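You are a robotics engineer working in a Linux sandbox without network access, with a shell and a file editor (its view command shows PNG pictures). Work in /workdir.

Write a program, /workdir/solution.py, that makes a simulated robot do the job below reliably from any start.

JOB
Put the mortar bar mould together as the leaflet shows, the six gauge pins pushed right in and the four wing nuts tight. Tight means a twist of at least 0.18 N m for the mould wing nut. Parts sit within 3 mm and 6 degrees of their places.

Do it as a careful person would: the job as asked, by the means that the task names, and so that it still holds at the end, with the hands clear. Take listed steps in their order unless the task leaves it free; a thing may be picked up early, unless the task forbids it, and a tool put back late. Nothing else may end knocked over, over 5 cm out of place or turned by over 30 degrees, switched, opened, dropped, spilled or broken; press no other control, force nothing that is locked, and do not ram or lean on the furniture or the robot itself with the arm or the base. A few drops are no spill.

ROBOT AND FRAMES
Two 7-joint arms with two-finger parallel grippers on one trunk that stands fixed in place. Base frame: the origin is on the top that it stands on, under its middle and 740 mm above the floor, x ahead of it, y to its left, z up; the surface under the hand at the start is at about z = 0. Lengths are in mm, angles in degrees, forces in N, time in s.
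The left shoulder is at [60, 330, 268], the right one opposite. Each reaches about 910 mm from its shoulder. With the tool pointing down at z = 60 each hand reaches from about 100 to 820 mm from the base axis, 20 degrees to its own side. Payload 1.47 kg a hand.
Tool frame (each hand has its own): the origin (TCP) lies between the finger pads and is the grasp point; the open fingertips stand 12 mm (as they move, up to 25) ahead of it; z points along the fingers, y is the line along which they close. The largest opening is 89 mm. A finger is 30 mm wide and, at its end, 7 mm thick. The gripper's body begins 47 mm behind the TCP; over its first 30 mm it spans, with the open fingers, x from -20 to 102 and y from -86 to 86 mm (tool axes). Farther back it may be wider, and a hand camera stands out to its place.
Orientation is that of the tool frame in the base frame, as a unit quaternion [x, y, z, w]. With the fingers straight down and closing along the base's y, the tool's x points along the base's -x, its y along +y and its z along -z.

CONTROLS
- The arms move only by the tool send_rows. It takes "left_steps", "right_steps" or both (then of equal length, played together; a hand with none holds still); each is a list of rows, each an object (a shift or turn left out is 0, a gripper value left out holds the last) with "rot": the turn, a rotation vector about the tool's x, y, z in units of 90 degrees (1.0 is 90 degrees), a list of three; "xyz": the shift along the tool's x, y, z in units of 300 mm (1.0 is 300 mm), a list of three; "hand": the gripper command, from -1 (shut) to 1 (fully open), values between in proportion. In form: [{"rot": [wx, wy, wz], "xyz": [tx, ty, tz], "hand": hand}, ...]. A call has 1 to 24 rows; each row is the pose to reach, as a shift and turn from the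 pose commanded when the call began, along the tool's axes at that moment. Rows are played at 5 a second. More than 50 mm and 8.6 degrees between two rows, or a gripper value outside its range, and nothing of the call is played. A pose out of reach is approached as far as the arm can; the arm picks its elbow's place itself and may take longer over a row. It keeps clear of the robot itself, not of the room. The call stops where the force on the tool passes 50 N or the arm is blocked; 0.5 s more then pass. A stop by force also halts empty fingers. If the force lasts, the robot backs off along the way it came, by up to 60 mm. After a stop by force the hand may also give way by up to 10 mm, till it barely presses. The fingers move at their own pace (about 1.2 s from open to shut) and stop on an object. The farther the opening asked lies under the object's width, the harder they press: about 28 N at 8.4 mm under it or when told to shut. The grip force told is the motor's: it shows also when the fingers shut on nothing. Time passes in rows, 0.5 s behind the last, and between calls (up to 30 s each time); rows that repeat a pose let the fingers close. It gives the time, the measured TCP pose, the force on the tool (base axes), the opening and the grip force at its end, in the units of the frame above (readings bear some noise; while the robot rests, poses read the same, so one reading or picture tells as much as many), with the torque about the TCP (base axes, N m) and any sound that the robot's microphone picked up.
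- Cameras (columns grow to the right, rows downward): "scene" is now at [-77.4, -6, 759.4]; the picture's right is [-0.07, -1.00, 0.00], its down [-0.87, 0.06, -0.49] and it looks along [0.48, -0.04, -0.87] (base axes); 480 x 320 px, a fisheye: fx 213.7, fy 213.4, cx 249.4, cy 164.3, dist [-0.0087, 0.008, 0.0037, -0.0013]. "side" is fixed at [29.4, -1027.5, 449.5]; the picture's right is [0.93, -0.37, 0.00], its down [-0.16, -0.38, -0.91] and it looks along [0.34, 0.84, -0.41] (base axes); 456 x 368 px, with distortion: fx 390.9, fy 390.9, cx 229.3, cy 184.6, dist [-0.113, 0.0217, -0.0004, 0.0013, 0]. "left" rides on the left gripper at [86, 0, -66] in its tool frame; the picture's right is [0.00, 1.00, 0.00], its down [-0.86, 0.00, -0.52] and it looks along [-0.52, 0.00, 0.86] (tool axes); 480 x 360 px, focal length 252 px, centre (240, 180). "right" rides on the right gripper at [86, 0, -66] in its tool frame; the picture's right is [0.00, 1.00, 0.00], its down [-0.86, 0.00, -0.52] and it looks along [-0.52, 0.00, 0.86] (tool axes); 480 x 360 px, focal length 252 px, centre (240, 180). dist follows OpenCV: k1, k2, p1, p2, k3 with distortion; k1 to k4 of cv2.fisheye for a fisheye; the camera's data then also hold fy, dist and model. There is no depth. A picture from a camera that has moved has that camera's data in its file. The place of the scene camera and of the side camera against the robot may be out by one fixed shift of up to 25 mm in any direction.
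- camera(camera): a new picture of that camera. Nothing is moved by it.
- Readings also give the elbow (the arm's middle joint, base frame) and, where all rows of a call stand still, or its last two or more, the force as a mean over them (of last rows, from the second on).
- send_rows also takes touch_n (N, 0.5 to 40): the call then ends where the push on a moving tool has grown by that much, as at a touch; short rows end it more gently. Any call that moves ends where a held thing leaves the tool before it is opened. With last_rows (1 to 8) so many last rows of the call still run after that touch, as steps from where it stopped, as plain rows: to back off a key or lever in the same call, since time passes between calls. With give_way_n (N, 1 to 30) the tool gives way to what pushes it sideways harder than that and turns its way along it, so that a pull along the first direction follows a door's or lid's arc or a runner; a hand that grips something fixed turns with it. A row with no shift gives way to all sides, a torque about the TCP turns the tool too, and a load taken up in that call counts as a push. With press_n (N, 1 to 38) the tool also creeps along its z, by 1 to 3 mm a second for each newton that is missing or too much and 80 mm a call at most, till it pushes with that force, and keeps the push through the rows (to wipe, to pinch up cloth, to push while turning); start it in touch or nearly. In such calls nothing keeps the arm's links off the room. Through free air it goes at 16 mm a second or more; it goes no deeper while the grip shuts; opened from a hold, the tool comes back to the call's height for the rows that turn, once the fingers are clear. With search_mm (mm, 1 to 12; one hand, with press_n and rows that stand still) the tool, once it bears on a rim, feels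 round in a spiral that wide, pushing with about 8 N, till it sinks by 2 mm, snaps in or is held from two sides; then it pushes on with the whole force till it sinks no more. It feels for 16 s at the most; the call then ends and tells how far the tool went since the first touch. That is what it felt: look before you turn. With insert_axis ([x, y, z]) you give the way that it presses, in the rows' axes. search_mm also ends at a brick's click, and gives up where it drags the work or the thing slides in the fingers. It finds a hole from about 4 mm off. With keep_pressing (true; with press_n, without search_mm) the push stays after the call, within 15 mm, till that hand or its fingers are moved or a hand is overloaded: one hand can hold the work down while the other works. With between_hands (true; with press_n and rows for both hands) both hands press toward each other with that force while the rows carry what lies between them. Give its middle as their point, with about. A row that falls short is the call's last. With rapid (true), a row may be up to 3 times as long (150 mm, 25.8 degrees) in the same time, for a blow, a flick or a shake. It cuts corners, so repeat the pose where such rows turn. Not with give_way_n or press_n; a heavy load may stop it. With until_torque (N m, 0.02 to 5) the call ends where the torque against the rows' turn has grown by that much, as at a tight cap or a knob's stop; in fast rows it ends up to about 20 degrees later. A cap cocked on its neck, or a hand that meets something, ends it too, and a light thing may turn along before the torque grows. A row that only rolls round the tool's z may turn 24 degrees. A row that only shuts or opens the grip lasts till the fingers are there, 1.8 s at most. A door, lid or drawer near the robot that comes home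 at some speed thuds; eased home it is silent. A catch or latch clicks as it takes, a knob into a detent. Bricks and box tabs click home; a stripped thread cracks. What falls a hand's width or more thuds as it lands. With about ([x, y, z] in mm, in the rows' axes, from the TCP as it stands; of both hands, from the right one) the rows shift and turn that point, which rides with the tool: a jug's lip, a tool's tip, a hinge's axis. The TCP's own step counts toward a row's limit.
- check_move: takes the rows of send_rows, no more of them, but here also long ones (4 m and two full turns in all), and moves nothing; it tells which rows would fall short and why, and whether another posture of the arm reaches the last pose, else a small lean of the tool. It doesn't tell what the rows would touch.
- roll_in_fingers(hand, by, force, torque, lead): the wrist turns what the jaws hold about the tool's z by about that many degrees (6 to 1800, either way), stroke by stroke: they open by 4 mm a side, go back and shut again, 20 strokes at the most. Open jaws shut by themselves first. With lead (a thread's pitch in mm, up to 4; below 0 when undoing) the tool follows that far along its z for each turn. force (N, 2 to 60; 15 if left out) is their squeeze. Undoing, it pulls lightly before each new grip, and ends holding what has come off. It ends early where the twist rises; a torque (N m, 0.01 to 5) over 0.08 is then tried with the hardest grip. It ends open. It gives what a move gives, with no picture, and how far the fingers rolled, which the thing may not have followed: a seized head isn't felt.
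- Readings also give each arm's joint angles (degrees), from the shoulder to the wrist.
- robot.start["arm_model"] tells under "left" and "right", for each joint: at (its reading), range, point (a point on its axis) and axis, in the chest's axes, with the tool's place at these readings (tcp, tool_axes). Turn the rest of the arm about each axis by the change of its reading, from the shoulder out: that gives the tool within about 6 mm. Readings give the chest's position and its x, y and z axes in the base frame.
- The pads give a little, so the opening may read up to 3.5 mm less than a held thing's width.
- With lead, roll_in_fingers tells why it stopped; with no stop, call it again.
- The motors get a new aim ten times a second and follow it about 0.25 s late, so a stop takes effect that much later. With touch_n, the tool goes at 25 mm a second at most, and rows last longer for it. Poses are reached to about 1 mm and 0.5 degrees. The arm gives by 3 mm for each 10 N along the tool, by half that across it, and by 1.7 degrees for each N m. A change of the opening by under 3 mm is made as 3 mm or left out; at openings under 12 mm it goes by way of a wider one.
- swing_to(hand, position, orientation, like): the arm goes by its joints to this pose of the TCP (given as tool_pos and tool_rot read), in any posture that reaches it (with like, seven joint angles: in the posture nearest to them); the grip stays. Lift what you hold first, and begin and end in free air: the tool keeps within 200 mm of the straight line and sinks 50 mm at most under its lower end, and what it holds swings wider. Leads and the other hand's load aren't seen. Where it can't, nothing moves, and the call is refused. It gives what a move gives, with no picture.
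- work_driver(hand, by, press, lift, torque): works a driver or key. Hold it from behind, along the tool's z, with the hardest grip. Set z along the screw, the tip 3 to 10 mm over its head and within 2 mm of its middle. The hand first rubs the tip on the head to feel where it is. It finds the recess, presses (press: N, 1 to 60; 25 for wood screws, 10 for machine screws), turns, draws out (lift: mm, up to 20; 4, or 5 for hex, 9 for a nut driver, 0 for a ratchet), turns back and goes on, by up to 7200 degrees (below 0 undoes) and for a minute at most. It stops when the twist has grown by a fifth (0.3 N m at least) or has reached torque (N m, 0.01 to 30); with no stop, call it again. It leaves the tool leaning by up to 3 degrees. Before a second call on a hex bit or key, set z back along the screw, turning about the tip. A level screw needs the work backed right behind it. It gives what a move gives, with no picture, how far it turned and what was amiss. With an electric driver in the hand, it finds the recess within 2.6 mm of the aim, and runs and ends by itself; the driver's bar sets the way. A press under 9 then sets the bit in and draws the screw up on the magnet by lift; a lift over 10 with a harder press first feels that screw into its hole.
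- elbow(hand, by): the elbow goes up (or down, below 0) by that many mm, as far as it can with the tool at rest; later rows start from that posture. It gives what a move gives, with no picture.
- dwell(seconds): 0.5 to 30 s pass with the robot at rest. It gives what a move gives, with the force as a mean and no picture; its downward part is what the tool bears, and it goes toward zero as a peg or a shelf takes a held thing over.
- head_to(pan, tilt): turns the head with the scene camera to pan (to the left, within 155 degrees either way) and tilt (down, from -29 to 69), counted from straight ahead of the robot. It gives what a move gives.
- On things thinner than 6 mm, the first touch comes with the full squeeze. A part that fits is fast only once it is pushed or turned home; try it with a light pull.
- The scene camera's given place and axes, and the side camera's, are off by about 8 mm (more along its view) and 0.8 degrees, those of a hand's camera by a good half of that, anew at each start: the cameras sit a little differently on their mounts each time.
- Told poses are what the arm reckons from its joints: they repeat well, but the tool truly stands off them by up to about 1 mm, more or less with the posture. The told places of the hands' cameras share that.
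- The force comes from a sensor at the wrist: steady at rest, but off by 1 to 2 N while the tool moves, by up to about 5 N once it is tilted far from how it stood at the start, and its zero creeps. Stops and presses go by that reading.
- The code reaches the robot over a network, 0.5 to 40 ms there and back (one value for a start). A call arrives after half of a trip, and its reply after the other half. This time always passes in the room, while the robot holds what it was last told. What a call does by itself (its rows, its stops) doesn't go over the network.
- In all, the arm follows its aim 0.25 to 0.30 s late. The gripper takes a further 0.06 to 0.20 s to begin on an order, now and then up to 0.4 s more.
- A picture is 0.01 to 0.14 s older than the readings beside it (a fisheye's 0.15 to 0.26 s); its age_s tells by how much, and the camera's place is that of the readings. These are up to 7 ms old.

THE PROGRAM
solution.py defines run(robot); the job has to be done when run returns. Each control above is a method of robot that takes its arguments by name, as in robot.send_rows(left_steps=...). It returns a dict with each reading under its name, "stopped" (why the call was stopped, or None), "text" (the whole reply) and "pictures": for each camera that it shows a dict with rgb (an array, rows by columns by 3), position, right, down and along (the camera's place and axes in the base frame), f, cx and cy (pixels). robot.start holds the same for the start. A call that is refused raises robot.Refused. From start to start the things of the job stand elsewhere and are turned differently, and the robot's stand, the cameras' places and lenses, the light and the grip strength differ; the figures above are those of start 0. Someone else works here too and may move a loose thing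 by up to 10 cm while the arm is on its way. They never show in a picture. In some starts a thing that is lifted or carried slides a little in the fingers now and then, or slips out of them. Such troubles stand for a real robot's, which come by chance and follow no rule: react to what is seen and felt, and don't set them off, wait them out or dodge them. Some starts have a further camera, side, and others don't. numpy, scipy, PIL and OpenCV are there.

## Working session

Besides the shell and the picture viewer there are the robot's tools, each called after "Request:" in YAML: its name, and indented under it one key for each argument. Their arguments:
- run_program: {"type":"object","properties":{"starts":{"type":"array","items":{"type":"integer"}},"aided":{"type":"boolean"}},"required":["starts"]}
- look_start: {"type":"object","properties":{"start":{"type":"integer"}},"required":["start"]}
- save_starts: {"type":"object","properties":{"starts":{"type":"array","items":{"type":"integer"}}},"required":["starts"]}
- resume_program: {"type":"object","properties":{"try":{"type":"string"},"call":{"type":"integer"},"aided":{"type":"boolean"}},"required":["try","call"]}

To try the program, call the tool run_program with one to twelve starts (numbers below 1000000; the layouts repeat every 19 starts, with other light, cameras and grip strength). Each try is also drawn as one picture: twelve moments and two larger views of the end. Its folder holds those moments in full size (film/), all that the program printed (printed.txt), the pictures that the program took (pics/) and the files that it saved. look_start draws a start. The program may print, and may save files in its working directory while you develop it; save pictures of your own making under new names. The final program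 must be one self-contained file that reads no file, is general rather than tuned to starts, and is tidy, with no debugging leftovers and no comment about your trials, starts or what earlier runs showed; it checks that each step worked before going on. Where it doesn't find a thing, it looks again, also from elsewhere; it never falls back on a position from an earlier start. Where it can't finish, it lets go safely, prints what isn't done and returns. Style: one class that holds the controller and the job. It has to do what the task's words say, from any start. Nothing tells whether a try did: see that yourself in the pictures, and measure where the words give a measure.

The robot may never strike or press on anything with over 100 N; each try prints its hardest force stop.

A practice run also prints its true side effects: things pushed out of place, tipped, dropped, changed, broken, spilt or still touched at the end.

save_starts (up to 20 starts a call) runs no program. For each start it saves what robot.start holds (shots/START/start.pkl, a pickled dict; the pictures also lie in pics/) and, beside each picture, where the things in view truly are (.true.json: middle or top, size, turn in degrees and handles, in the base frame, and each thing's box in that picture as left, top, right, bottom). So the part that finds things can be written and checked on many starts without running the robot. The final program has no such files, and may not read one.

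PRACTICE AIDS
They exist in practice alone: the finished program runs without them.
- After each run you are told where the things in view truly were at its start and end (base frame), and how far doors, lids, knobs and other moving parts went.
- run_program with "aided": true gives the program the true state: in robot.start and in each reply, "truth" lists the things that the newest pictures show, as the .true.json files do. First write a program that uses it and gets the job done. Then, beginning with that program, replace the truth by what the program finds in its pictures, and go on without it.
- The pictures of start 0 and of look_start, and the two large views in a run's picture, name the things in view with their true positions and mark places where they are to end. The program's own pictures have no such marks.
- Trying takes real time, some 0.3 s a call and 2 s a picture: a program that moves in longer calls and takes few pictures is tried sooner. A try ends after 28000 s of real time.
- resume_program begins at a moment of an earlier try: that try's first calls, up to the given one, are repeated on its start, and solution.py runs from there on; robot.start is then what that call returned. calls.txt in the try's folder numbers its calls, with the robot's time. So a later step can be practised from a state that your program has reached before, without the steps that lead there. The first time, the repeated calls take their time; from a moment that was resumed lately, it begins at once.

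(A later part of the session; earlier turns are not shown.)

```bash
cd /workdir/dev; cat c_fit.py d_arm.py e_parts.py
```

```text
# ---------------------------------------------------------------- pictures and fitting shapes to them

def project(view, points, camera=None):
    local = carry(inv(view.camera if camera is None else camera), points)
    depth = np.maximum(local[..., 2:], 1e-3)
    if view.dist is None:
        return local[..., :2] / depth * view.f + view.centre
    radius = np.maximum(np.linalg.norm(local[..., :2], axis=-1, keepdims=True), 1e-9)
    angle = np.arctan2(radius, local[..., 2:])
    bent = angle * (1 + sum(k * angle ** (2 * i + 2) for i, k in enumerate(view.dist)))
    return local[..., :2] / radius * bent * view.f + view.centre


def on_plane(view, pixels, z):
    """Where the rays of a hand camera's pixels meet a level plane."""
    pixels = np.asarray(pixels, float)
    rays = np.concatenate([(pixels - view.centre) / view.f, np.ones(pixels.shape[:-1] + (1,))], axis=-1)
    rays = rays @ view.camera[:3, :3].T
    return view.camera[:3, 3] + rays * (z - view.camera[2, 3]) / np.minimum(rays[..., 2:], -1e-3)


def sample(image, pixels, border=cv2.BORDER_REPLICATE):
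    """Bilinear values of an image at an array of pixel places."""
    places = np.clip(pixels, -999, 9999).astype(np.float32).reshape(-1, 2)
    count = len(places)
    places = np.vstack([places, np.zeros((-count % 256 or 256 * (count == 0), 2), np.float32)])
    values = cv2.remap(image, places.reshape(-1, 256, 2), None, cv2.INTER_LINEAR, borderMode=border)
    return values.reshape((-1,) + image.shape[2:])[:count].reshape(pixels.shape[:-1] + image.shape[2:])


def seen_edges(view, body, local, blockers=(), own=False):
    """The edge samples of a body at local (in the camera's frame) that nothing hides."""
    eye = inv(local)[:3, 3]
    points, tangents, owner = outline_samples(body, eye)
    keep = ~hidden(points, eye, body.solids) & (carry(local, points)[:, 2] > 15)
    keep &= ~hidden(carry(local, points), np.zeros(3), blockers, margin=0.6)
    pixels = project(view, carry(local, points), np.eye(4))
    along = project(view, carry(local, points + tangents), np.eye(4)) - pixels
    keep &= np.all((pixels > 2) & (pixels < np.array(view.image.shape[1::-1]) - 3), axis=1)
    keep &= np.linalg.norm(along, axis=1) > 0.25 * view.f[0] / np.maximum(carry(local, points)[:, 2], 1)
    if not own:
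        keep &= sample(view.free, pixels) > 0.99
    along = unit(along[keep])
    return Bag(points=points[keep], pixels=pixels[keep], along=along, tangents=tangents[keep],
               across=along[:, ::-1] * (1, -1))


def find_edges(view, edges, reach):
    """For each edge sample: how far across it the picture's edge lies (px), and that edge's contrast."""
    offsets = np.arange(-reach - 1, reach + 1.01, 0.5)
    places = edges.pixels[:, None] + offsets[None, :, None] * edges.across[:, None]
    profile = sum(sample(view.image, places + k * edges.along[:, None]) for k in (-1, 0, 1)) / 3
    slope = np.linalg.norm(profile[:, 2:] - profile[:, :-2], axis=2) / np.sqrt(3)
    offsets = offsets[1:-1]
    left, middle, right = slope[:, :-2], slope[:, 1:-1], slope[:, 2:]
    merit = np.where((middle >= left) & (middle > right), np.sqrt(middle), 0.0)
    merit *= np.exp(-0.5 * (offsets[1:-1] / (0.7 * reach)) ** 2)
    best = merit.argmax(axis=1)
    rows = np.arange(len(best))
    a, b, c = left[rows, best], middle[rows, best], right[rows, best]
    found = offsets[1:-1][best] + 0.25 * np.clip((a - c) / np.minimum(a - 2 * b + c, -1e-6), -1, 1)
    return found, np.where(merit[rows, best] > 0, b, 0.0)


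def fit(layout, spread, reaches=(6, 4, 3, 2, 1.5)):
    """Find the numbers x (near 0, within about spread) that lay shapes onto the edges in pictures.

    layout(x) lists (view, shape, its frame as seen from the camera, solids in the way, is it the hand itself).
    """
    spread = np.asarray(spread, float)
    x = np.zeros(len(spread))
    for reach in reaches:
        items = layout(x)
        moved = [layout(x + 0.02 * step) for step in np.eye(len(x))]
        jacobian, miss, weight = [], [], []
        for i, (view, body, local, blockers, own) in enumerate(items):
            edges = seen_edges(view, body, local, blockers, own)
            found, contrast = find_edges(view, edges, reach)
            columns = [project(view, carry(m[i][2], edges.points), np.eye(4)) - edges.pixels for m in moved]
            jacobian.append(np.sum(np.array(columns) * edges.across, axis=2).T / 0.02)
            miss.append(found)
            weight.append(np.clip((contrast - 1.5) / 6, 0, 1))
        jacobian, miss, weight = np.vstack(jacobian), np.concatenate(miss), np.concatenate(weight)
        step = np.zeros(len(x))
        for scale in (1.0, 0.6, 0.4, 0.3):
            w = weight / (1 + ((miss - jacobian @ step) / (scale * reach)) ** 2) ** 2
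            normal = jacobian.T @ (jacobian * w[:, None]) + np.diag(1 / spread ** 2)
            step = np.linalg.solve(normal, jacobian.T @ (w * miss) - x / spread ** 2)
        x = x + step
    support = weight * (np.abs(miss - jacobian @ step) < 0.9)
    return Bag(x=x, count=len(miss), score=float(support.sum() / max(len(miss), 10)),
               doubt=np.sqrt(np.diag(np.linalg.inv(normal))))

# ---------------------------------------------------------------- the arm: kinematics and bulk

def arm_from(model, chest):
    axes, points = carry(frame(axes=chest[:3, :3]), model['axis']), carry(chest, model['point'])
    cross = np.array([np.cross(np.eye(3), a) for a in unit(axes)])
    tool = chest @ frame(model['tcp'], Rotation.from_matrix(np.array(model['tool_axes']).T).as_matrix())
    arm = Bag(at=np.array(model['at'], float), limits=np.array(model['range'], float), axes=unit(axes),
              points=points, cross=cross, tool=tool, roll=np.sign(axes[6] @ tool[:3, 2]))
    # Spheres (link, middle, radius), laid out on the arm as it stands with all joints at 0.
    zero = link_frames(arm, np.zeros((1, 7)))[0]
    at_zero = np.array([carry(zero[i], points[i]) for i in range(7)])
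    shoulder, elbow, wrist = at_zero[1], at_zero[3], at_zero[5]
    out = np.array([0.0, np.sign(shoulder[1]), 0.0])
    spheres = [(0, shoulder, 52), (1, shoulder - 68 * out, 50), (1, shoulder - 65 * out + 100 * UP, 50),
               (1, shoulder + 140 * UP, 50), (2, shoulder + 220 * UP, 50), (2, elbow, 52),
               (3, elbow + 62 * out, 50), (3, elbow + 62 * out + (-77, 0, 75), 50),
               (3, wrist - 215 * UP, 50), (4, wrist - 140 * UP, 46), (4, wrist - 70 * UP + 45 * out, 42),
               (4, wrist + 48 * out, 42), (5, wrist, 42)]
    arm.link = np.array([s[0] for s in spheres])
    arm.middles = np.array([carry(inv(zero[s[0]]), s[1]) for s in spheres])
    arm.radii = np.array([s[2] for s in spheres], float)
    return arm


def link_frames(arm, joints):
    """How each link has moved from the model's posture, for many postures at once."""
    angle = np.radians(joints - arm.at)[..., None, None]
    spin = np.eye(3) + np.sin(angle) * arm.cross + (1 - np.cos(angle)) * (arm.cross @ arm.cross)
    links = np.zeros(joints.shape + (4, 4))
    links[..., :3, :3] = spin
    links[..., :3, 3] = arm.points - (spin @ arm.points[..., None])[..., 0]
    links[..., 3, 3] = 1
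    for i in range(1, 7):
        links[:, i] = links[:, i - 1] @ links[:, i]
    return links


def tool_frames(arm, joints):
    return link_frames(arm, joints)[:, 6] @ arm.tool


def link_spheres(arm, joints):
    links = link_frames(arm, joints)[:, arm.link]
    return (links[..., :3, :3] @ arm.middles[..., None])[..., 0] + links[..., :3, 3]



def solve(arm, goals, joints, rounds):
    """Newton steps toward the tool frames, with the third joint held; also tells which postures got there."""
    joints = np.array(joints, float)
    for _ in range(rounds):
        links = link_frames(arm, joints)
        tools = links[:, 6] @ arm.tool
        axes = (links[..., :3, :3] @ arm.axes[..., None])[..., 0]
        points = (links[..., :3, :3] @ arm.points[..., None])[..., 0] + links[..., :3, 3]
        jacobian = np.concatenate([np.cross(axes, tools[:, None, :3, 3] - points), 250 * axes], axis=2)
        jacobian[:, 2] = 0
        twist = np.cross(tools[:, :3, :3], goals[:, :3, :3], axis=1).sum(axis=2) / 2
        miss = np.concatenate([goals[:, :3, 3] - tools[:, :3, 3], 250 * twist], axis=1)
        step = np.linalg.solve(jacobian @ np.swapaxes(jacobian, 1, 2) + 30 * np.eye(7), jacobian @ miss[..., None])
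        joints += np.degrees(step[..., 0]) / np.maximum(np.abs(step).max(axis=1) / 0.45, 1)
    return joints, (np.linalg.norm(miss, axis=1) < 0.5) & (np.sum(tools[:, :3, :3] * goals[:, :3, :3], (1, 2)) > 2.9)


def postures(arm, goals):
    """For each tool frame, postures with the elbow swung out by different amounts, and which of them are real."""
    way = goals[:, :3, 3] - 247 * goals[:, :3, 2] - arm.points[0]
    azimuth = np.arctan2(way[:, 1], way[:, 0])
    lean = np.arctan2(goals[:, 0, 2] * np.cos(azimuth) + goals[:, 1, 2] * np.sin(azimuth), -goals[:, 2, 2])
    out, up = np.hypot(way[:, 0], way[:, 1]) - 76 * np.cos(lean), way[:, 2] - 76 * np.sin(lean)
    bend = np.arccos(np.clip((out ** 2 + up ** 2 - 298 ** 2 - 351 ** 2) / (2 * 298 * 351), -0.99, 0.97))
    joints = np.zeros((len(goals), 7))
    joints[:, 0] = np.degrees(azimuth) * arm.axes[0, 2]
    joints[:, 1] = np.degrees(np.arctan2(out, up) - np.arctan2(351 * np.sin(bend), 298 + 351 * np.cos(bend))) - 10
    joints[:, 3] = np.degrees(bend) + 23
    joints[:, 5] = 180 - np.degrees(lean) - joints[:, 1] - joints[:, 3]
    rest = np.swapaxes(tool_frames(arm, joints)[:, :3, :3], 1, 2) @ goals[:, :3, :3]
    joints[:, 6] = np.degrees(np.arctan2(rest[:, 1, 0] - rest[:, 0, 1], rest[:, 0, 0] + rest[:, 1, 1])) * arm.roll
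    found = [solve(arm, goals, joints, 9)]
    for sign in (1, -1):
        joints = found[0][0].copy()
        for swivel in (22, 45, 70):
            joints[:, 2] = sign * swivel
            found.append(solve(arm, goals, joints, 6))
            joints = found[-1][0].copy()
    return wrap(np.stack([f[0] for f in found], axis=1)), np.stack([f[1] for f in found], axis=1)


def strain(arm, joints):
    """How awkward postures are: near a joint's end, a straight elbow or wrist, or swung far out."""
    room = np.minimum(joints - arm.limits[:, 0], arm.limits[:, 1] - joints)
    room[..., 3] = np.minimum(room[..., 3], joints[..., 3] - 30)
    room[..., 5] = np.minimum(room[..., 5], np.abs(joints[..., 5]) - 6)
    cost = (np.maximum(30 - room, 0) ** 2).sum(axis=-1) / 200 + (joints[..., 2] / 60) ** 2
    return np.where(room.min(axis=-1) > 5, cost, np.inf)


def grown(solids, margin):
    return [planes - (0, 0, 0, margin) for planes in solids]


def clearance(middles, radii, solids):
    """For each row of spheres, the least distance to any of the convex solids."""
    starts = np.cumsum([0] + [len(planes) for planes in solids[:-1]])
    planes = np.vstack(solids).astype(np.float32)
    heights = middles.astype(np.float32) @ planes[:, :3].T + planes[:, 3]
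    return (np.maximum.reduceat(heights, starts, axis=-1).min(axis=-1) - radii).min(axis=-1)


def sphere_gap(middles, radii, others, other_radii):
    apart = np.linalg.norm(middles[..., :, None, :] - others[..., None, :, :], axis=-1)
    return (apart - radii[:, None] - other_radii).min(axis=(-1, -2))


def carry_all(frames, points):
    return np.asarray(points, float) @ np.swapaxes(frames[..., :3, :3], -1, -2) + frames[..., None, :3, 3]
# ---------------------------------------------------------------- the parts
# base: origin under its middle, end plates run along y.  bars: origin under the middle, x along them,
# a plate's grooves face +y.  pin: origin on its axis at the head's shoulder, x to the tip.
# nut: origin under the hub, z along the thread, x along the wings.

BASE_TOP, BAR_HEIGHT, STUD_TOP = 12.0, 40.0, 65.0
MOULD_TOP = BASE_TOP + BAR_HEIGHT
STUDS = [(x, y) for x in (-86.0, 86.0) for y in (-91.0, 91.0)]
GROOVES = (-75.0, -25.0, 25.0, 75.0)
PIN_HOLES = (-50.0, 0.0, 50.0)
HALF = {'plate': (100.0, 6.0), 'wall': (82.5, 5.0)}
COUNT = {'plate': 2, 'wall': 4, 'pin': 6, 'nut': 4}
PIN_LYING = shift(z=7)
NUT_LYING = shift(y=10.5, z=6) @ turn(x=90)
PLACES = {
    'plate': [flat(-86, 0, -90, BASE_TOP), flat(86, 0, 90, BASE_TOP)],
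    'wall': [flat(0, y, 0, BASE_TOP) for y in GROOVES],
    'pin': [flat(x, y, 180 * (x > 0), BASE_TOP + 20) for x in (-92, 92) for y in PIN_HOLES],
    'nut': [flat(x, y, 0, MOULD_TOP) for x, y in STUDS],
}


def block(x0, x1, y0, y1, z0, z1):
    return prism_solid(rect(x0, x1, y0, y1), z0, z1)


def base_shape():
    slab = rect(-101.7, 101.7, -107.7, 107.7)
    rods = [((x, y, BASE_TOP + 3), (x, y, STUD_TOP - 2), 2.9) for x, y in STUDS]
    body = shape(prism_lines(slab, 0.4, BASE_TOP - 0.4), [prism_solid(slab, 0.4, BASE_TOP - 0.4)], rods, step=4.0)
    body.solids += [prism_solid(ngon(2.9, 6) + stud, BASE_TOP, STUD_TOP) for stud in STUDS]
    return body


def plate_shape(step=2.5, least=1):
    cuts = [x + side * 5.4 for x in GROOVES for side in (-1, 1)]
    outline = [(-99.9, -5.95), (99.9, -5.95), (99.9, 5.95)]
    for x in GROOVES[::-1]:
        outline += [(x + 5.4, 5.95), (x + 5.4, 3), (x - 5.4, 3), (x - 5.4, 5.95)]
    lines = prism_lines(np.array(outline + [(-99.9, 5.95)]), 0.1, 39.9)
    ends = [-99.9] + cuts + [99.9]
    solids = [block(-99.9, 99.9, -5.95, 3, 0.1, 39.9)]
    solids += [block(a, b, -5.95, 5.95, 0.1, 39.9) for a, b in zip(ends[::2], ends[1::2])]
    for x in (-91, 91):
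        lines += loop(lift(ngon(3.5, 14) + (x, 0), 39.9))
    for x, y in itertools.product(PIN_HOLES, (-5.95, 5.95)):
        lines += loop(lift(ngon(3.1, 14), 0, shift(x, y, 20) @ turn(x=90)))
    return shape(lines, solids, step=step, least=least)


def wall_shape(step=2.0, least=1):
    outline = rect(-82.4, 82.4, -4.9, 4.9)
    return shape(prism_lines(outline, 0.1, 39.9), [prism_solid(outline, 0.1, 39.9)], step=step, least=least)


def pin_shape():
    along = turn(y=90)
    head, shaft = ngon(8.0, 6, 30), ngon(3.0, 8)
    body = shape(prism_lines(head, -16, 0, along) + loop(lift(ngon(1.8, 8), 23.8, along)),
                 [prism_solid(head, -16, 0, along), prism_solid(ngon(2.9, 8), 0, 22, along)],
                 [((1, 0, 0), (21, 0, 0), 2.95)], step=1.2)
    body.brass = [np.vstack([lift(head, z, along) for z in (-16, 0)])]
    body.steel = [np.vstack([lift(shaft, z, along) for z in (0, 23)])]
    return body


def nut_shape():
    wing = np.array([(5.3, 2), (8, 2), (17.4, 11), (18, 17), (16.4, 20.2), (13, 21), (10.4, 19), (5.3, 11)])
    hub = ngon(6.0, 18)
    sides = [turn(x=90), turn(z=180) @ turn(x=90)]
    lines = loop(lift(hub, 0)) + loop(lift(hub, 11)) + loop(lift(ngon(3.0, 12), 11))
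    for side, z in itertools.product(sides, (-1.5, 1.5)):
        lines += loop(lift(wing, z, side))[:-1]
    body = shape(lines, [prism_solid(hub, 0, 11)] + [prism_solid(wing, -1.5, 1.5, side) for side in sides],
                 [((0, 0, 0.5), (0, 0, 10.5), 6.0)], step=1.2)
    body.brass = [np.vstack([lift(hub, z) for z in (0, 11)])]
    body.brass += [np.vstack([lift(wing, z, side) for z in (-1.5, 1.5)]) for side in sides]
    body.steel = []
    return body


SHAPES = {'base': base_shape(), 'plate': plate_shape(), 'wall': wall_shape(), 'pin': pin_shape(), 'nut': nut_shape()}
CLOSE_SHAPES = dict(SHAPES, plate=plate_shape(4.0, 8), wall=wall_shape(4.0, 14))
BOXES = {'plate': (-100, 100, -6, 6, 0, 40), 'wall': (-82.5, 82.5, -5, 5, 0, 40),
         'pin': (-16, 24, -8, 8, -7, 7), 'nut': (-18, 18, -6, 6, 0, 21)}


def middle(kind, pose):
    return carry(pose, np.reshape(BOXES[kind], (3, 2)).mean(axis=1))


def box_solid(box, pose):
    return block(*box) @ inv(pose)


def joined(bodies):
    """One shape made of (shape, frame) pairs."""
    return Bag(points=np.vstack([carry(t, b.points) for b, t in bodies]), step=4.0,
               tangents=np.vstack([b.tangents @ t[:3, :3].T for b, t in bodies]),
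               owner=np.concatenate([b.owner for b, _ in bodies]),
               solids=[planes for b, t in bodies for planes in placed_solids(b, t)],
               rods=[(carry(t, p), carry(t, q), r) for b, t in bodies for p, q, r in b.rods])


# The workplace, in the frame of the leaflet's foot: the leaflet leans in front of the bench's back wall.
LEAFLET_FACE = turn(y=-60)
LEAFLET_SIDE = np.array([(-3.0, 0), (200, 0), (200, 268), (150, 268)])
LEAFLET_SHEET = shape(loop(lift(rect(0, 300, -210, 210), 0, LEAFLET_FACE)), step=4.0)
BENCH = rect(-600, 190, -630, 630)
BENCH_TOP = np.array([[0.0, 0, 1, 0]])
WALLS = [np.array([[-1.0, 0, 0, 190]]), np.array([[0.0, 1, 0, 680]])]


# ---------------------------------------------------------------- the gripper, and the robot's fixed parts

CAMERA_MOUNT = shift(86.1, 0, -65.5) @ turn(y=-31.12) @ turn(z=90)
SHOULDERS = {'left': np.array([60.0, 330.0]), 'right': np.array([60.0, -330.0])}
PEDESTALS = {hand: [prism_solid(ngon(52, 8) + xy, 0, 215), prism_solid(ngon(68, 8) + xy, 0, 12),
                    block(xy[0] - 100, xy[0], xy[1] - 25, xy[1] + 25, 0, 50)] for hand, xy in SHOULDERS.items()}
POLE = [prism_solid(ngon(54, 8), 0, 82), block(-95, 82, -26, 26, 78, 116),
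        prism_solid(ngon(27, 8), 0, 760, shift(-5, 0, 100) @ turn(y=-15))]
STAND = [np.vstack([lift(ngon(radius, 12) + xy, z) for z in (0, top)])
         for xy in SHOULDERS.values() for radius, top in ((72, 14), (56, 215))]
STAND += [np.vstack([lift(rect(-42, 60, y - 28, y + 28), z) for z in (0, 52)]) for y in (330, -330)]
STAND += [np.vstack([lift(ngon(56, 12), z) for z in (0, 82)]),
          np.vstack([lift(rect(-95, 84, -28, 28), z) for z in (76, 118)]),
          np.vstack([lift(ngon(30, 12), z, shift(-5, 0, 100) @ turn(y=-15)) for z in (0, 560)])]


def fingertip(width):
    """How far the fingertips stand ahead of the TCP at an opening."""
    return 24.8 - 55 + np.sqrt(55 ** 2 - ((width - 18) / 2) ** 2)


def finger_shape(width):
    """The stretches of the fingers' outline that the hand camera sees clearly."""
    tip, lines = fingertip(width), []
    for s in (1, -1):
        inner, outer = s * width / 2, s * (width / 2 + 6.9)
        lines += [((-11, inner, tip - 0.6), (11, inner, tip - 0.6)),
                  ((-15.1, inner, tip - 36), (-15.1, inner, tip - 6)),
                  ((15.1, outer, tip - 19), (15.1, outer, tip - 4)),
                  ((15.1, inner + s * 3.2, tip - 1.5), (15.1, inner + s * 6.2, tip - 1.5))]
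    return shape(lines, step=1.0)


def finger_boxes(width):
    """Boxes (x0, x1, y0, y1, z0, z1) round the pads, their ribs and their hinges."""
    tip, y = fingertip(width), width / 2
    boxes = [(-15.2, 15.2, y, y + 7, tip - 41, tip), (-11, 11, y + 5, y + 14, tip - 48, tip - 19),
             (-17, 19, y + 1, y + 22, tip - 70, tip - 41), (-17, 19, y + 8, y + 45, tip - 90, tip - 56)]
    return boxes + [(x0, x1, -y1, -y0, z0, z1) for x0, x1, y0, y1, z0, z1 in boxes]


def box_corners(box):
    return np.array(list(itertools.product(box[0:2], box[2:4], box[4:6])), float)


def hand_spheres(width):
    """Rows of (x, y, z, radius) in the tool's frame that fill the gripper and the wrist."""
    tip, y = fingertip(width), width / 2
    half = [(x, y + 3.5, tip - z, 3.5) for x in (-12.2, -4, 4, 12.2) for z in (3, 12, 22, 33)]
    half += [(0, y + 7, tip - 26, 7), (-6, y + 10, tip - 50, 12), (6, y + 10, tip - 50, 12),
             (0, y + 26, tip - 68, 17), (0, 30, -70, 23), (0, 16, -110, 37)]
    spheres = half + [(x, -v, z, r) for x, v, z, r in half]
    spheres += [(0, 0, -68, 23), (86, 0, -68, 19), (60, 0, -90, 12), (-40, 0, -84, 20), (-40, 0, -106, 20)]
    return np.array(spheres + [(0, 0, z, 42) for z in (-155, -200, -245)], float)


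def load_spheres(kind, grip):
    """The same for a part that is held at grip (its frame in the tool's frame)."""
    if kind in HALF:
        length, radius = HALF[kind]
        rows = [(x, 0, z, radius) for x in np.linspace(radius - length, length - radius, 9) for z in (radius, 34)]
    elif kind == 'pin':
        rows = [(-8, 0, 0, 7), (8, 0, 0, 3), (21, 0, 0, 3)]
    else:
        rows = [(0, 0, 6, 6), (-14, 0, 16, 4), (14, 0, 16, 4)]
    rows = np.array(rows, float)
    return np.column_stack([carry(grip, rows[:, :3]), rows[:, 3]])



def overlap(a, b):
    """Whether two sightings are of the same spot, so that only one of them can be right."""
    for one, other in ((a, b), (b, a)):
        inside = carry(inv(one.pose), middle(other.kind, other.pose))
        box = np.reshape(BOXES[one.kind], (3, 2))
        if np.all((inside > box[:, 0] - 14) & (inside < box[:, 1] + 14)):
            return True
    return False
```

```bash
cd /workdir/dev; cat f_find.py g_holds.py
```

```text
# ---------------------------------------------------------------- finding things in pictures

def make_view(picture, correction=np.eye(4), offset=np.eye(4)):
    axes = np.column_stack([picture['right'], picture['down'], picture['along']])
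    told = offset @ frame(picture['position'], Rotation.from_matrix(axes).as_matrix())
    image = cv2.GaussianBlur(picture['rgb'].astype(np.float32), (0, 0), 0.6)
    logs = np.log(image + 8)
    return Bag(image=image, told=told, camera=told @ correction, tool=told @ inv(CAMERA_MOUNT),
               f=np.array([picture['f'], picture.get('fy', picture['f'])]), dist=picture.get('dist'),
               centre=np.array([picture['cx'], picture['cy']]) - 0.5, free=np.ones(image.shape[:2], np.float32),
               warm=logs[..., 0] - logs[..., 2], green=logs[..., 1] - logs[..., 0], light=logs.mean(axis=2))


def cover(view, corners, mask=None, value=0.0):
    """Paint over the outline of a convex body, given by its corners."""
    local = carry(inv(view.camera), corners)
    front, behind = local[local[:, 2] >= 10], local[local[:, 2] < 10]
    cuts = [a + (b - a) * (a[2] - 10) / (a[2] - b[2]) for a in front for b in behind]
    if len(front):
        pixels = project(view, np.vstack([front] + cuts), np.eye(4))
        hull = cv2.convexHull(np.clip(pixels * 8, -3e5, 3e5).astype(np.int32))
        cv2.fillConvexPoly(view.free if mask is None else mask, hull, value, shift=3)


def cover_spheres(view, spheres):
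    cube = box_corners((-1, 1, -1, 1, -1, 1))
    ball = np.vstack([cube * 0.62, np.eye(3) * 1.07, np.eye(3) * -1.07])
    for sphere in spheres:
        if carry(inv(view.camera), sphere[:3])[2] > 0.3 * sphere[3]:
            cover(view, sphere[:3] + ball * sphere[3])


def plane_grid(x_range, y_range, step, z=0.0):
    x, y = np.meshgrid(np.arange(*x_range, step), np.arange(*y_range, step), indexing='ij')
    return np.dstack([x, y, np.full(x.shape, z)]).astype(float)


def read(view, channel, points):
    """A channel's values at places in the room, and whether the picture shows these places."""
    pixels = project(view, points)
    shown = sample(view.free, pixels, cv2.BORDER_CONSTANT) > 0.99
    return sample(channel, pixels), shown & (carry(inv(view.camera), points)[..., 2] > 10)


def edge_evidence(view, pixels, along, blur=1.0):
    """0 to 1: whether the picture has an edge of that direction at these pixels."""
    cache = vars(view).setdefault('tensors', {})
    if blur not in cache:
        gx, gy = (cv2.Scharr(view.image, cv2.CV_32F, i, 1 - i) / 32 for i in (1, 0))
        tensor = np.dstack([(gx * gx).mean(axis=2), (gx * gy).mean(axis=2), (gy * gy).mean(axis=2)])
        cache[blur] = cv2.GaussianBlur(tensor, (0, 0), blur)
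    j = sample(cache[blur], pixels)
    u, v = along[..., 0], along[..., 1]
    across = np.sqrt(np.maximum(j[..., 0] * v * v - 2 * j[..., 1] * u * v + j[..., 2] * u * u, 0))
    lengthwise = np.sqrt(np.maximum(j[..., 0] * u * u + 2 * j[..., 1] * u * v + j[..., 2] * v * v, 0))
    strength = np.maximum(across - 1.3 * lengthwise - 0.5, 0)
    return strength / (strength + 3)


def edge_scores(view, points, tangents, locals_, blur):
    """The edge evidence of the same samples under many frames, as seen from the camera."""
    turned = np.swapaxes(locals_[:, :3, :3], 1, 2)
    placed = points @ turned + locals_[:, None, :3, 3]
    pixels = project(view, placed, np.eye(4))
    along = unit(project(view, placed + tangents @ turned, np.eye(4)) - pixels)
    return edge_evidence(view, pixels, along, blur), pixels


def spot_base(view, around=None):
    """The green base, roughly: a frame that may be out by a quarter turn."""
    step = 4.0
    grid = plane_grid((-100, 900), (-700, 700), step, BASE_TOP)
    (green, shown), (light, _) = (read(view, channel, grid) for channel in (view.green, view.light))
    shown &= light > np.log(20)
    near = shown & (np.linalg.norm(grid - ((330, 0, 0) if around is None else around), axis=2) < 400)
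    if near.sum() < 500:
        return None
    is_green = shown & (green > np.percentile(green[near], 25) + 0.2)
    is_green = ndimage.binary_opening(ndimage.binary_closing(is_green, iterations=4), iterations=6)
    labels, count = ndimage.label(is_green)
    patches = [grid[labels == i + 1] for i in range(count)]
    patches = [p for p in patches if 0.3 < len(p) * step ** 2 / (204 * 216) < 1.4]
    if not patches:
        return None
    origin = np.zeros(3) if around is None else around
    patch = max(patches, key=lambda p: min(len(p) * step ** 2, 43000) - 20 * np.linalg.norm(p.mean(axis=0) - origin))
    (x, y), _, yaw = cv2.minAreaRect(patch[:, :2].astype(np.float32))
    return flat(x, y, yaw)


def leaflet_match(views, poses):
    """How well the leaflet's light sheet and dark figures show at each of the poses (-1 to 1)."""
    up, side = np.meshgrid(np.arange(8, 300, 14.0), np.arange(-203, 210, 14.0), indexing='ij')
    dark = (np.abs(side + 128) < 50) & (np.abs(up - 62) < 52)
    for y, x, wide, high in ((24, 62, 75, 46), (150, 185, 50, 28), (48, 188, 30, 18), (-55, 190, 38, 24)):
        dark |= np.abs(side - y) / wide + np.abs(up - x) / high < 1
    places = carry_all(poses @ LEAFLET_FACE, np.column_stack([up.ravel(), side.ravel(), np.zeros(up.size)]))
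    total = 0
    for view in views:
        blur = 6 * view.f[0] / np.linalg.norm(places.mean(axis=(0, 1)) - view.camera[:3, 3])
        value, shown = read(view, cv2.GaussianBlur(np.exp(view.light), (0, 0), blur), places)
        count = np.maximum(shown.sum(axis=1, keepdims=True), 1)
        a, b = ((c - (c * shown).sum(axis=1, keepdims=True) / count) * shown for c in (value, -1.0 * dark.ravel()))
        total += (a * b).sum(1) / np.sqrt(((a * a).sum(1) + 1) * ((b * b).sum(1) + 15))
    return total / len(views)


def settle_leaflet(views, pose):
    for size in (16, 12, 8, 4, 2):
        poses = np.array([pose @ flat(size * i, size * j, size * k / 4)
                          for i, j, k in itertools.product((-1, 0, 1), repeat=3)])
        match = leaflet_match(views, poses)
        pose = poses[match.argmax()]
    return Bag(pose=pose, match=float(match.max()))


def spot_leaflet(views, base):
    """The leaflet's foot, with x pointing away from its reader; it stands somewhere behind the base."""
    leads = []
    for yaw in np.arange(-120, 121, 7.5):
        poses = np.array([flat(*base[:2, 3], yaw) @ shift(x, y)
                          for x in range(130, 440, 24) for y in range(-240, 241, 24)])
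        match = leaflet_match(views[-1:], poses)
        leads.append((match.max(), poses[match.argmax()]))
    leads.sort(key=lambda lead: -lead[0])
    return max((settle_leaflet(views, pose) for _, pose in leads[:5]), key=lambda found: found.match)


def guess_camera(views):
    """The hand camera's shift on its mount, roughly, from the fingers' outline at several openings."""
    offsets = np.array(list(itertools.product(np.arange(-18, 19, 1.5), np.arange(-18, 19, 1.5), range(-15, 16, 3))))
    locals_ = np.repeat(inv(CAMERA_MOUNT)[None], len(offsets), axis=0)
    locals_[:, :3, 3] -= offsets
    total = 0
    for view in views:
        body = finger_shape(view.width)
        evidence, pixels = edge_scores(view, body.points[::3], body.tangents[::3], locals_, 1.8)
        pads = [(x, s * (view.width / 2 + 3), fingertip(view.width) - z) for s in (1, -1)
                for x, z in ((15, 5), (15, 15), (0, 4), (-11, 5), (-11, 20))]
        light = sample(view.light, project(view, carry_all(locals_, pads), np.eye(4)))
        total += evidence.mean(axis=1) - 0.3 * light.mean(axis=1)
    return shift(*offsets[total.argmax()])


def fit_level(view, body, pose, pivot, blockers, spread, reaches):
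    """Fit a thing that rests on something level: shift, turn about the upright, and a little height."""
    blockers = [planes @ view.camera for planes in blockers]

    def place(x):
        return shift(*pivot) @ flat(*x) @ shift(*-pivot) @ pose

    result = fit(lambda x: [(view, body, inv(view.camera) @ place(x), blockers, False)], spread, reaches)
    result.pose = place(result.x)
    return result


def fit_flat(view, kind, pose, blockers=(), spread=(6, 6, 6, 0.5), reaches=(4, 3, 2, 1.5)):
    result = fit_level(view, SHAPES[kind], pose, middle(kind, pose), blockers, spread, reaches)
    result.kind = kind
    return result


def bar_merit(view, kind, pose, blockers, least_ends=2):
    """0 to 1: how well a bar's ends, its other edges and its colour show where they should."""
    local = inv(view.camera) @ pose
    edges = seen_edges(view, SHAPES[kind], local, [planes @ view.camera for planes in blockers])
    found, contrast = find_edges(view, edges, 2)
    good = (np.abs(found) < 0.9) * np.clip((contrast - 1.5) / 4, 0, 1)
    length = HALF[kind][0]
    x, z = edges.points[:, 0], edges.points[:, 2]
    ends = [good[at_end].mean() for at_end in (x > length - 0.5, x < 0.5 - length) if at_end.sum() >= 3]
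    line = carry(pose, [(v, -1.5 * (kind == 'plate'), BAR_HEIGHT) for v in np.linspace(-0.8, 0.8, 17) * length])
    warm, shown = read(view, view.warm, line)
    if shown.mean() < 0.5 or len(ends) < least_ends or (z > 39).sum() < 40:
        return 0.0
    grey = np.mean(np.clip((view.bench_warm - warm[shown]) / 0.15, 0, 1))
    return float(grey * (good.mean() + min(ends)) / 2)


def groove_side(view, pose):
    """Above 0 if a plate's grooves are on its +y side, below 0 if on the other."""
    contrast = []
    for side in (1, -1):
        grooves = [(x + d, side * 4.7, BAR_HEIGHT) for x in GROOVES for d in (-2.5, 2.5)]
        lands = [(x + 4.2 * d, side * 4.7, BAR_HEIGHT) for x in GROOVES for d in (-2.5, 2.5)]
        (a, shown), (b, also) = (read(view, view.image, carry(pose, p)) for p in (grooves, lands))
        both = shown & also
        contrast.append(np.linalg.norm((a - b)[both].mean(axis=0)) if both.any() else 0.0)
    return (contrast[0] - contrast[1]) / (sum(contrast) + 6)


def find_bars(view, blockers=(), around=None):
    """Upright walls and end plates: every long straight edge is tried as a bar's top edge."""
    grey = np.clip(np.exp(view.light) - 8 + 60 * (view.warm - view.bench_warm), 0, 255)
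    detector = cv2.createLineSegmentDetector(cv2.LSD_REFINE_STD, 0.8, 0.6, 1.2)
    channels = (grey, view.image[..., 2], np.clip(150 + 300 * (view.warm - view.bench_warm), 0, 255))
    segments = [detector.detect(c.astype(np.uint8))[0] for c in channels]
    segments = np.vstack([np.zeros((0, 1, 4))] + [s for s in segments if s is not None]).reshape(-1, 2, 2)
    segments = segments[sample(view.open, segments.mean(axis=1)) > 0.5]
    guesses = []
    for a, b in on_plane(view, segments, BAR_HEIGHT):
        span = np.linalg.norm(b - a)
        if not 30 < span < 230 or (around is not None and np.linalg.norm((a + b)[:2] / 2 - around[:2]) > 230):
            continue
        line = flat(*(a + b)[:2] / 2, np.degrees(np.arctan2(b[1] - a[1], b[0] - a[0])))
        for (kind, (length, half)), side in itertools.product(HALF.items(), (1, -1)):
            slack = max(length - span / 2, 0) + 6
            poses = np.array([line @ shift(x, side * half) for x in np.arange(-slack, slack, 3.0)])
            guesses.append((kind,) + rate_bars(view, kind, poses))
    tried, bars = [], []
    for kind, merit, pose in sorted(guesses, key=lambda g: -g[1])[:60]:
        if merit < 0.2 or any(k == kind and gap(p, pose) < 5 for k, p in tried) or len(tried) > 20:
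            continue
        tried.append((kind, pose))
        bar = fit_flat(view, kind, pose, blockers, spread=(4, 4, 3, 0.3), reaches=(3, 2, 1.5))
        if kind == 'plate':
            pose = bar.pose @ turn(z=180 * (groove_side(view, bar.pose) < 0))
            bar = fit_flat(view, kind, pose, blockers, spread=(2, 2, 1, 0.3), reaches=(2, 1.5))
        bar.merit, bar.whole = bar_merit(view, kind, bar.pose, blockers), True
        bars.append(bar)
    kept = []
    for bar in sorted(bars, key=lambda b: -b.merit):
        overlaps = any(np.all(np.abs(carry(inv(k.pose), bar.pose[:3, 3])[:2]) < (120, 30)) for k in kept)
        if bar.merit > 0.4 and not overlaps:
            kept.append(bar)
    return kept


def rate_bars(view, kind, poses):
    """The best of some guesses at a bar, by the edges and the greyness of its top and by its foot."""
    length, half = HALF[kind]
    xs = np.linspace(-0.95, 0.95, 12) * length
    near = np.sign(carry(inv(poses[0]), view.camera[:3, 3])[1]) * half
    sides = [(x, y, z) for y, z in ((half, BAR_HEIGHT), (-half, BAR_HEIGHT), (near, 0)) for x in xs]
    ends = [(s * length, y * half, BAR_HEIGHT) for s in (1, -1) for y in (-0.4, 0, 0.4)]
    tangents = np.array([(1, 0, 0)] * len(sides) + [(0, 1, 0)] * len(ends), float)
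    evidence, _ = edge_scores(view, np.array(sides + ends), tangents, inv(view.camera) @ poses, 1.0)
    top = np.array([(x, -0.2 * half, BAR_HEIGHT) for x in xs]) @ np.swapaxes(poses[:, :3, :3], 1, 2)
    pixels = project(view, top + poses[:, None, :3, 3])
    grey = np.clip((view.bench_warm - sample(view.warm, pixels)) / 0.15, 0, 1)
    grey *= sample(view.open, pixels, cv2.BORDER_CONSTANT)
    merit = grey.mean(axis=1) * (0.65 * evidence[:, :len(sides)].mean(1) + 0.35 * evidence[:, len(sides):].mean(1))
    return float(merit.max()), poses[merit.argmax()]


def silhouette(view, pieces, pose, corner, size, zoom):
    canvas = np.zeros((size[1] * zoom, size[0] * zoom), np.uint8)
    for piece in pieces:
        pixels = (project(view, carry(pose, piece)) - corner + 0.5) * zoom - 0.5
        cv2.fillConvexPoly(canvas, cv2.convexHull((pixels * 16).astype(np.int32)), 255, shift=4)
    return cv2.resize(canvas, tuple(size), interpolation=cv2.INTER_AREA) / 255.0


def brass_map(view):
    return np.clip((view.warm - view.bench_warm - 0.14) / 0.24, 0, 1)


def brass_match(view, kind, pose, brass, corner):
    """How well a pin or nut at pose explains a patch of the brass map, and the shift (px) that would help."""
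    size, body = brass.shape[::-1], SHAPES[kind]
    window = np.s_[corner[1]:corner[1] + size[1], corner[0]:corner[0] + size[0]]
    drawn = silhouette(view, body.brass, pose, corner, size, 3) * view.free[window]
    merit = np.minimum(drawn, brass).sum() / max(np.maximum(drawn, brass).sum(), 1)
    if kind == 'pin':
        shaft = carry(pose, [(x, y, 0.5) for x in (8, 12, 16, 20) for y in (-1, 1)])
        warm, shown = read(view, view.warm, shaft)
        shown &= ~hidden(shaft, view.camera[:3, 3], placed_solids(body, pose)[:1])
        grey = np.clip((view.bench_warm - warm[shown]) / 0.15, 0, 1)
        merit += 0.3 * (grey.sum() + 0.5) / (len(grey) + 1) - 0.17
    if drawn.sum() < 3:
        return 0.0, np.zeros(2)
    return merit, (np.array(ndimage.center_of_mass(brass)) - ndimage.center_of_mass(drawn))[::-1]


def find_brass(view, blockers=(), around=None):
    """Pins, standing nuts and lying nuts on the bench, told apart by their outlines."""
    brass = brass_map(view) * view.open
    labels, _ = ndimage.label(ndimage.binary_dilation(brass > 0.5, iterations=2))
    things = []
    for i, box in enumerate(ndimage.find_objects(labels)):
        pixel = np.array(ndimage.center_of_mass(brass[box] * (labels[box] == i + 1)))[::-1]
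        pixel += (box[1].start, box[0].start)
        spot = on_plane(view, pixel, 8.0)
        scale = view.f[0] / carry(inv(view.camera), spot)[2]
        area = (brass[box] * (labels[box] == i + 1)).sum() / scale ** 2
        if not 70 < area < 900 or scale < 0.4 or (around is not None and np.linalg.norm((spot - around)[:2]) > 150):
            continue
        low = np.maximum(pixel - 34 * scale, 0).astype(int)
        window = np.s_[low[1]:int(pixel[1] + 34 * scale), low[0]:int(pixel[0] + 34 * scale)]
        own = labels[window] == i + 1
        patch = np.maximum(brass[window] * own, ndimage.binary_fill_holes(own & (brass[window] > 0.5)) * 0.9)
        options = []
        for kind, rest, yaws in (('pin', shift(x=8) @ PIN_LYING, 360), ('nut', NUT_LYING, 360), ('nut', np.eye(4), 180)):
            rated = []
            for yaw in range(0, yaws, 15):
                pose = flat(spot[0], spot[1], yaw) @ rest
                pose = shift(*(on_plane(view, pixel + brass_match(view, kind, pose, patch, low)[1], 8.0) - spot)) @ pose
                rated.append((brass_match(view, kind, pose, patch, low)[0], pose))
            for merit, pose in sorted(rated, key=lambda r: -r[0])[:2]:
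                options.append(Bag(kind=kind, pose=pose, merit=merit))
        lead = max(option.merit for option in options)
        fitted = []
        for option in options:
            if option.merit > lead - 0.12:
                thing = fit_flat(view, option.kind, option.pose, blockers, (2, 2, 10, 0.3), (2.5, 2, 1.5))
                thing.merit = brass_match(view, thing.kind, thing.pose, patch, low)[0] + 0.2 * (thing.score - 0.7)
                fitted.append(thing)
        thing = max(fitted, key=lambda t: t.merit)
        thing.whole = bool(np.all(view.open[window][ndimage.binary_dilation(own)] > 0.5)) and \
            min(box[0].start, box[1].start, brass.shape[0] - box[0].stop, brass.shape[1] - box[1].stop) > 0
        if thing.merit > 0.4:
            things.append(thing)
    return things



# ---------------------------------------------------------------- ways to take hold of the parts

def hold(rest, point, yaw, pitch, pad, width, opening, cost, final=True):
    """A grip (the part's frame in the tool's frame) that puts a spot of the pads on a point of the resting part."""
    tool = shift(*point) @ turn(z=yaw) @ DOWN @ turn(y=pitch) @ shift(-pad[0], 0, -pad[1])
    return Bag(grip=inv(tool) @ rest, pad=pad, pitch=pitch, width=width, opening=opening, cost=cost, final=final)


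def low_pad(pitch, depth, width):
    """The spot (x, z) well inside a pitched pad that lies depth above the pad's lowest corner."""
    sin, cos = abs(np.sin(np.radians(pitch))), np.cos(np.radians(pitch))
    inward = min(depth / (1.6 * sin + 0.25 * cos), 15.0) if pitch else 15.0
    return np.sign(pitch) * (inward - 15), fingertip(width) - (depth - inward * sin) / cos


def bar_holds(width):
    """Over the middle, where a bar hangs level; with the camera dipped it sees the bar's near end best."""
    ways = [(-12, 0), (0, 0.7), (15, 1.2), (30, 1.4), (45, 2.2)]
    return [hold(np.eye(4), (0, 0, 26), yaw, pitch, (0, 13), width, opening, cost + extra)
            for yaw in (0, 180) for pitch, cost in ways for opening, extra in ((36, 0), (24, 1))]


def drag_holds(kind):
    """Near either end of a bar: good for sliding it along the bench only."""
    length, half = HALF[kind]
    return [hold(np.eye(4), (share * length, 0, 30), yaw, pitch, (0, 13), 2 * half, 28, abs(pitch) / 30)
            for share in (-0.92, -0.6, 0.6, 0.92) for yaw in (0, 180) for pitch in (0, 12, -12, 25)]


def pin_holds():
    """By the head; a hold that is to push the pin home leaves the shoulder free."""
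    ways = [(-17.5, 180, 0, 0), (-17.5, 0, 0, 0.7), (-14.5, 180, 15, 1.5), (-14.5, 0, -15, 2)]
    holds = [hold(PIN_LYING, (x, 0, 7), yaw, pitch, low_pad(pitch, 5.2, 16), 16, opening, cost + extra)
             for x, yaw, pitch, cost in ways for opening, extra in ((32, 0), (24, 1))]
    return holds + [hold(PIN_LYING, (-8, 0, 7), yaw, pitch, low_pad(pitch, 6, 16), 16, 32, 1 + abs(pitch) / 30, False)
                    for yaw in (0, 180) for pitch in (0, 20, -20, 40)]


def lying_nut_holds():
    """By the wing tips, so that pitching the tool stands the nut up; the others only serve to move it."""
    ways = [(-90, 0, 0), (-90, -12, 0.2), (-90, -24, 0.5), (-90, -35, 0.9), (90, 25, 2), (90, 35, 2), (90, 45, 2)]
    holds = [hold(NUT_LYING, (0, -4, 6), yaw, pitch, low_pad(pitch, 5.2, 36), 36, 50, cost) for yaw, pitch, cost in ways]
    holds += [hold(NUT_LYING, (0, -4, 6), yaw, pitch, low_pad(pitch, 5.2, 36), 36, 50, 1 + abs(pitch) / 30, False)
              for yaw, pitch in ((90, 0), (90, 12), (90, -20), (-90, 12), (-90, 25), (-90, 40))]
    return holds + [hold(NUT_LYING, (0, 0, 6), yaw, pitch, low_pad(pitch, 5.2, 21), 21, 34, 2 + pitch / 10, False)
                    for yaw in (0, 180) for pitch in (0, 8)]


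def nut_holds():
    """By the hub, or else by the wing tips."""
    holds = [hold(np.eye(4), (0, 0, 6), yaw, pitch, low_pad(pitch, 4.5 if pitch else 2.8, 12), 12, 30, abs(pitch) / 20)
             for yaw in (0, 180) for pitch in (0, 20, -20, 40)]
    return holds + [hold(np.eye(4), (0, 0, 14.5), yaw, pitch, low_pad(pitch, 10, 36), 36, 50, 1.5 + pitch / 20)
                    for yaw in (90, -90) for pitch in (0, 20)]


HOLDS = {'plate': bar_holds(12), 'wall': bar_holds(10), 'pin': pin_holds(), 'nut': nut_holds(),
         'lying nut': lying_nut_holds()}
RESTS = {'plate': np.eye(4), 'wall': np.eye(4), 'pin': PIN_LYING, 'nut': np.eye(4), 'lying nut': NUT_LYING}
SPINS = {'plate': (0,), 'wall': (0, 180), 'pin': (0,), 'nut': range(0, 360, 15)}
HOVER = shift(z=100)
PLAY = {'plate': (2, 0.3, 1, 0.1, 1, 0.2), 'wall': (2, 0.3, 1, 0.1, 1, 0.2),
        'pin': (1, 0.3, 0.4, 8, 2, 1), 'nut': (1, 0.3, 0.4, 1, 3, 3)}
THREAD_START = 6.0
PIN_OUT = shift(x=-27)


def stance(part):
    return 'lying nut' if part.kind == 'nut' and abs(part.pose[2, 2]) < 0.5 else part.kind


def approach(kind, seat, grip):
    """The tool's poses on the way that brings a held part from above to its seat."""
    if kind == 'pin':
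        return [seat @ step @ inv(grip) for step in (shift(20, 0, 72), shift(z=32) @ PIN_OUT, PIN_OUT, np.eye(4))]
    if kind == 'nut':
        return descent(shift(z=THREAD_START) @ seat @ inv(grip))
    # From a little aside and toward the camera, the bar doesn't hide what it has to go onto.
    aside = shift(30 * np.sign(grip[0, 0]), 24, 76)
    return [seat @ step @ inv(grip) for step in (aside, shift(z=60), np.eye(4))]


def descent(tool):
    return [HOVER @ tool, shift(z=45) @ tool, tool]
```

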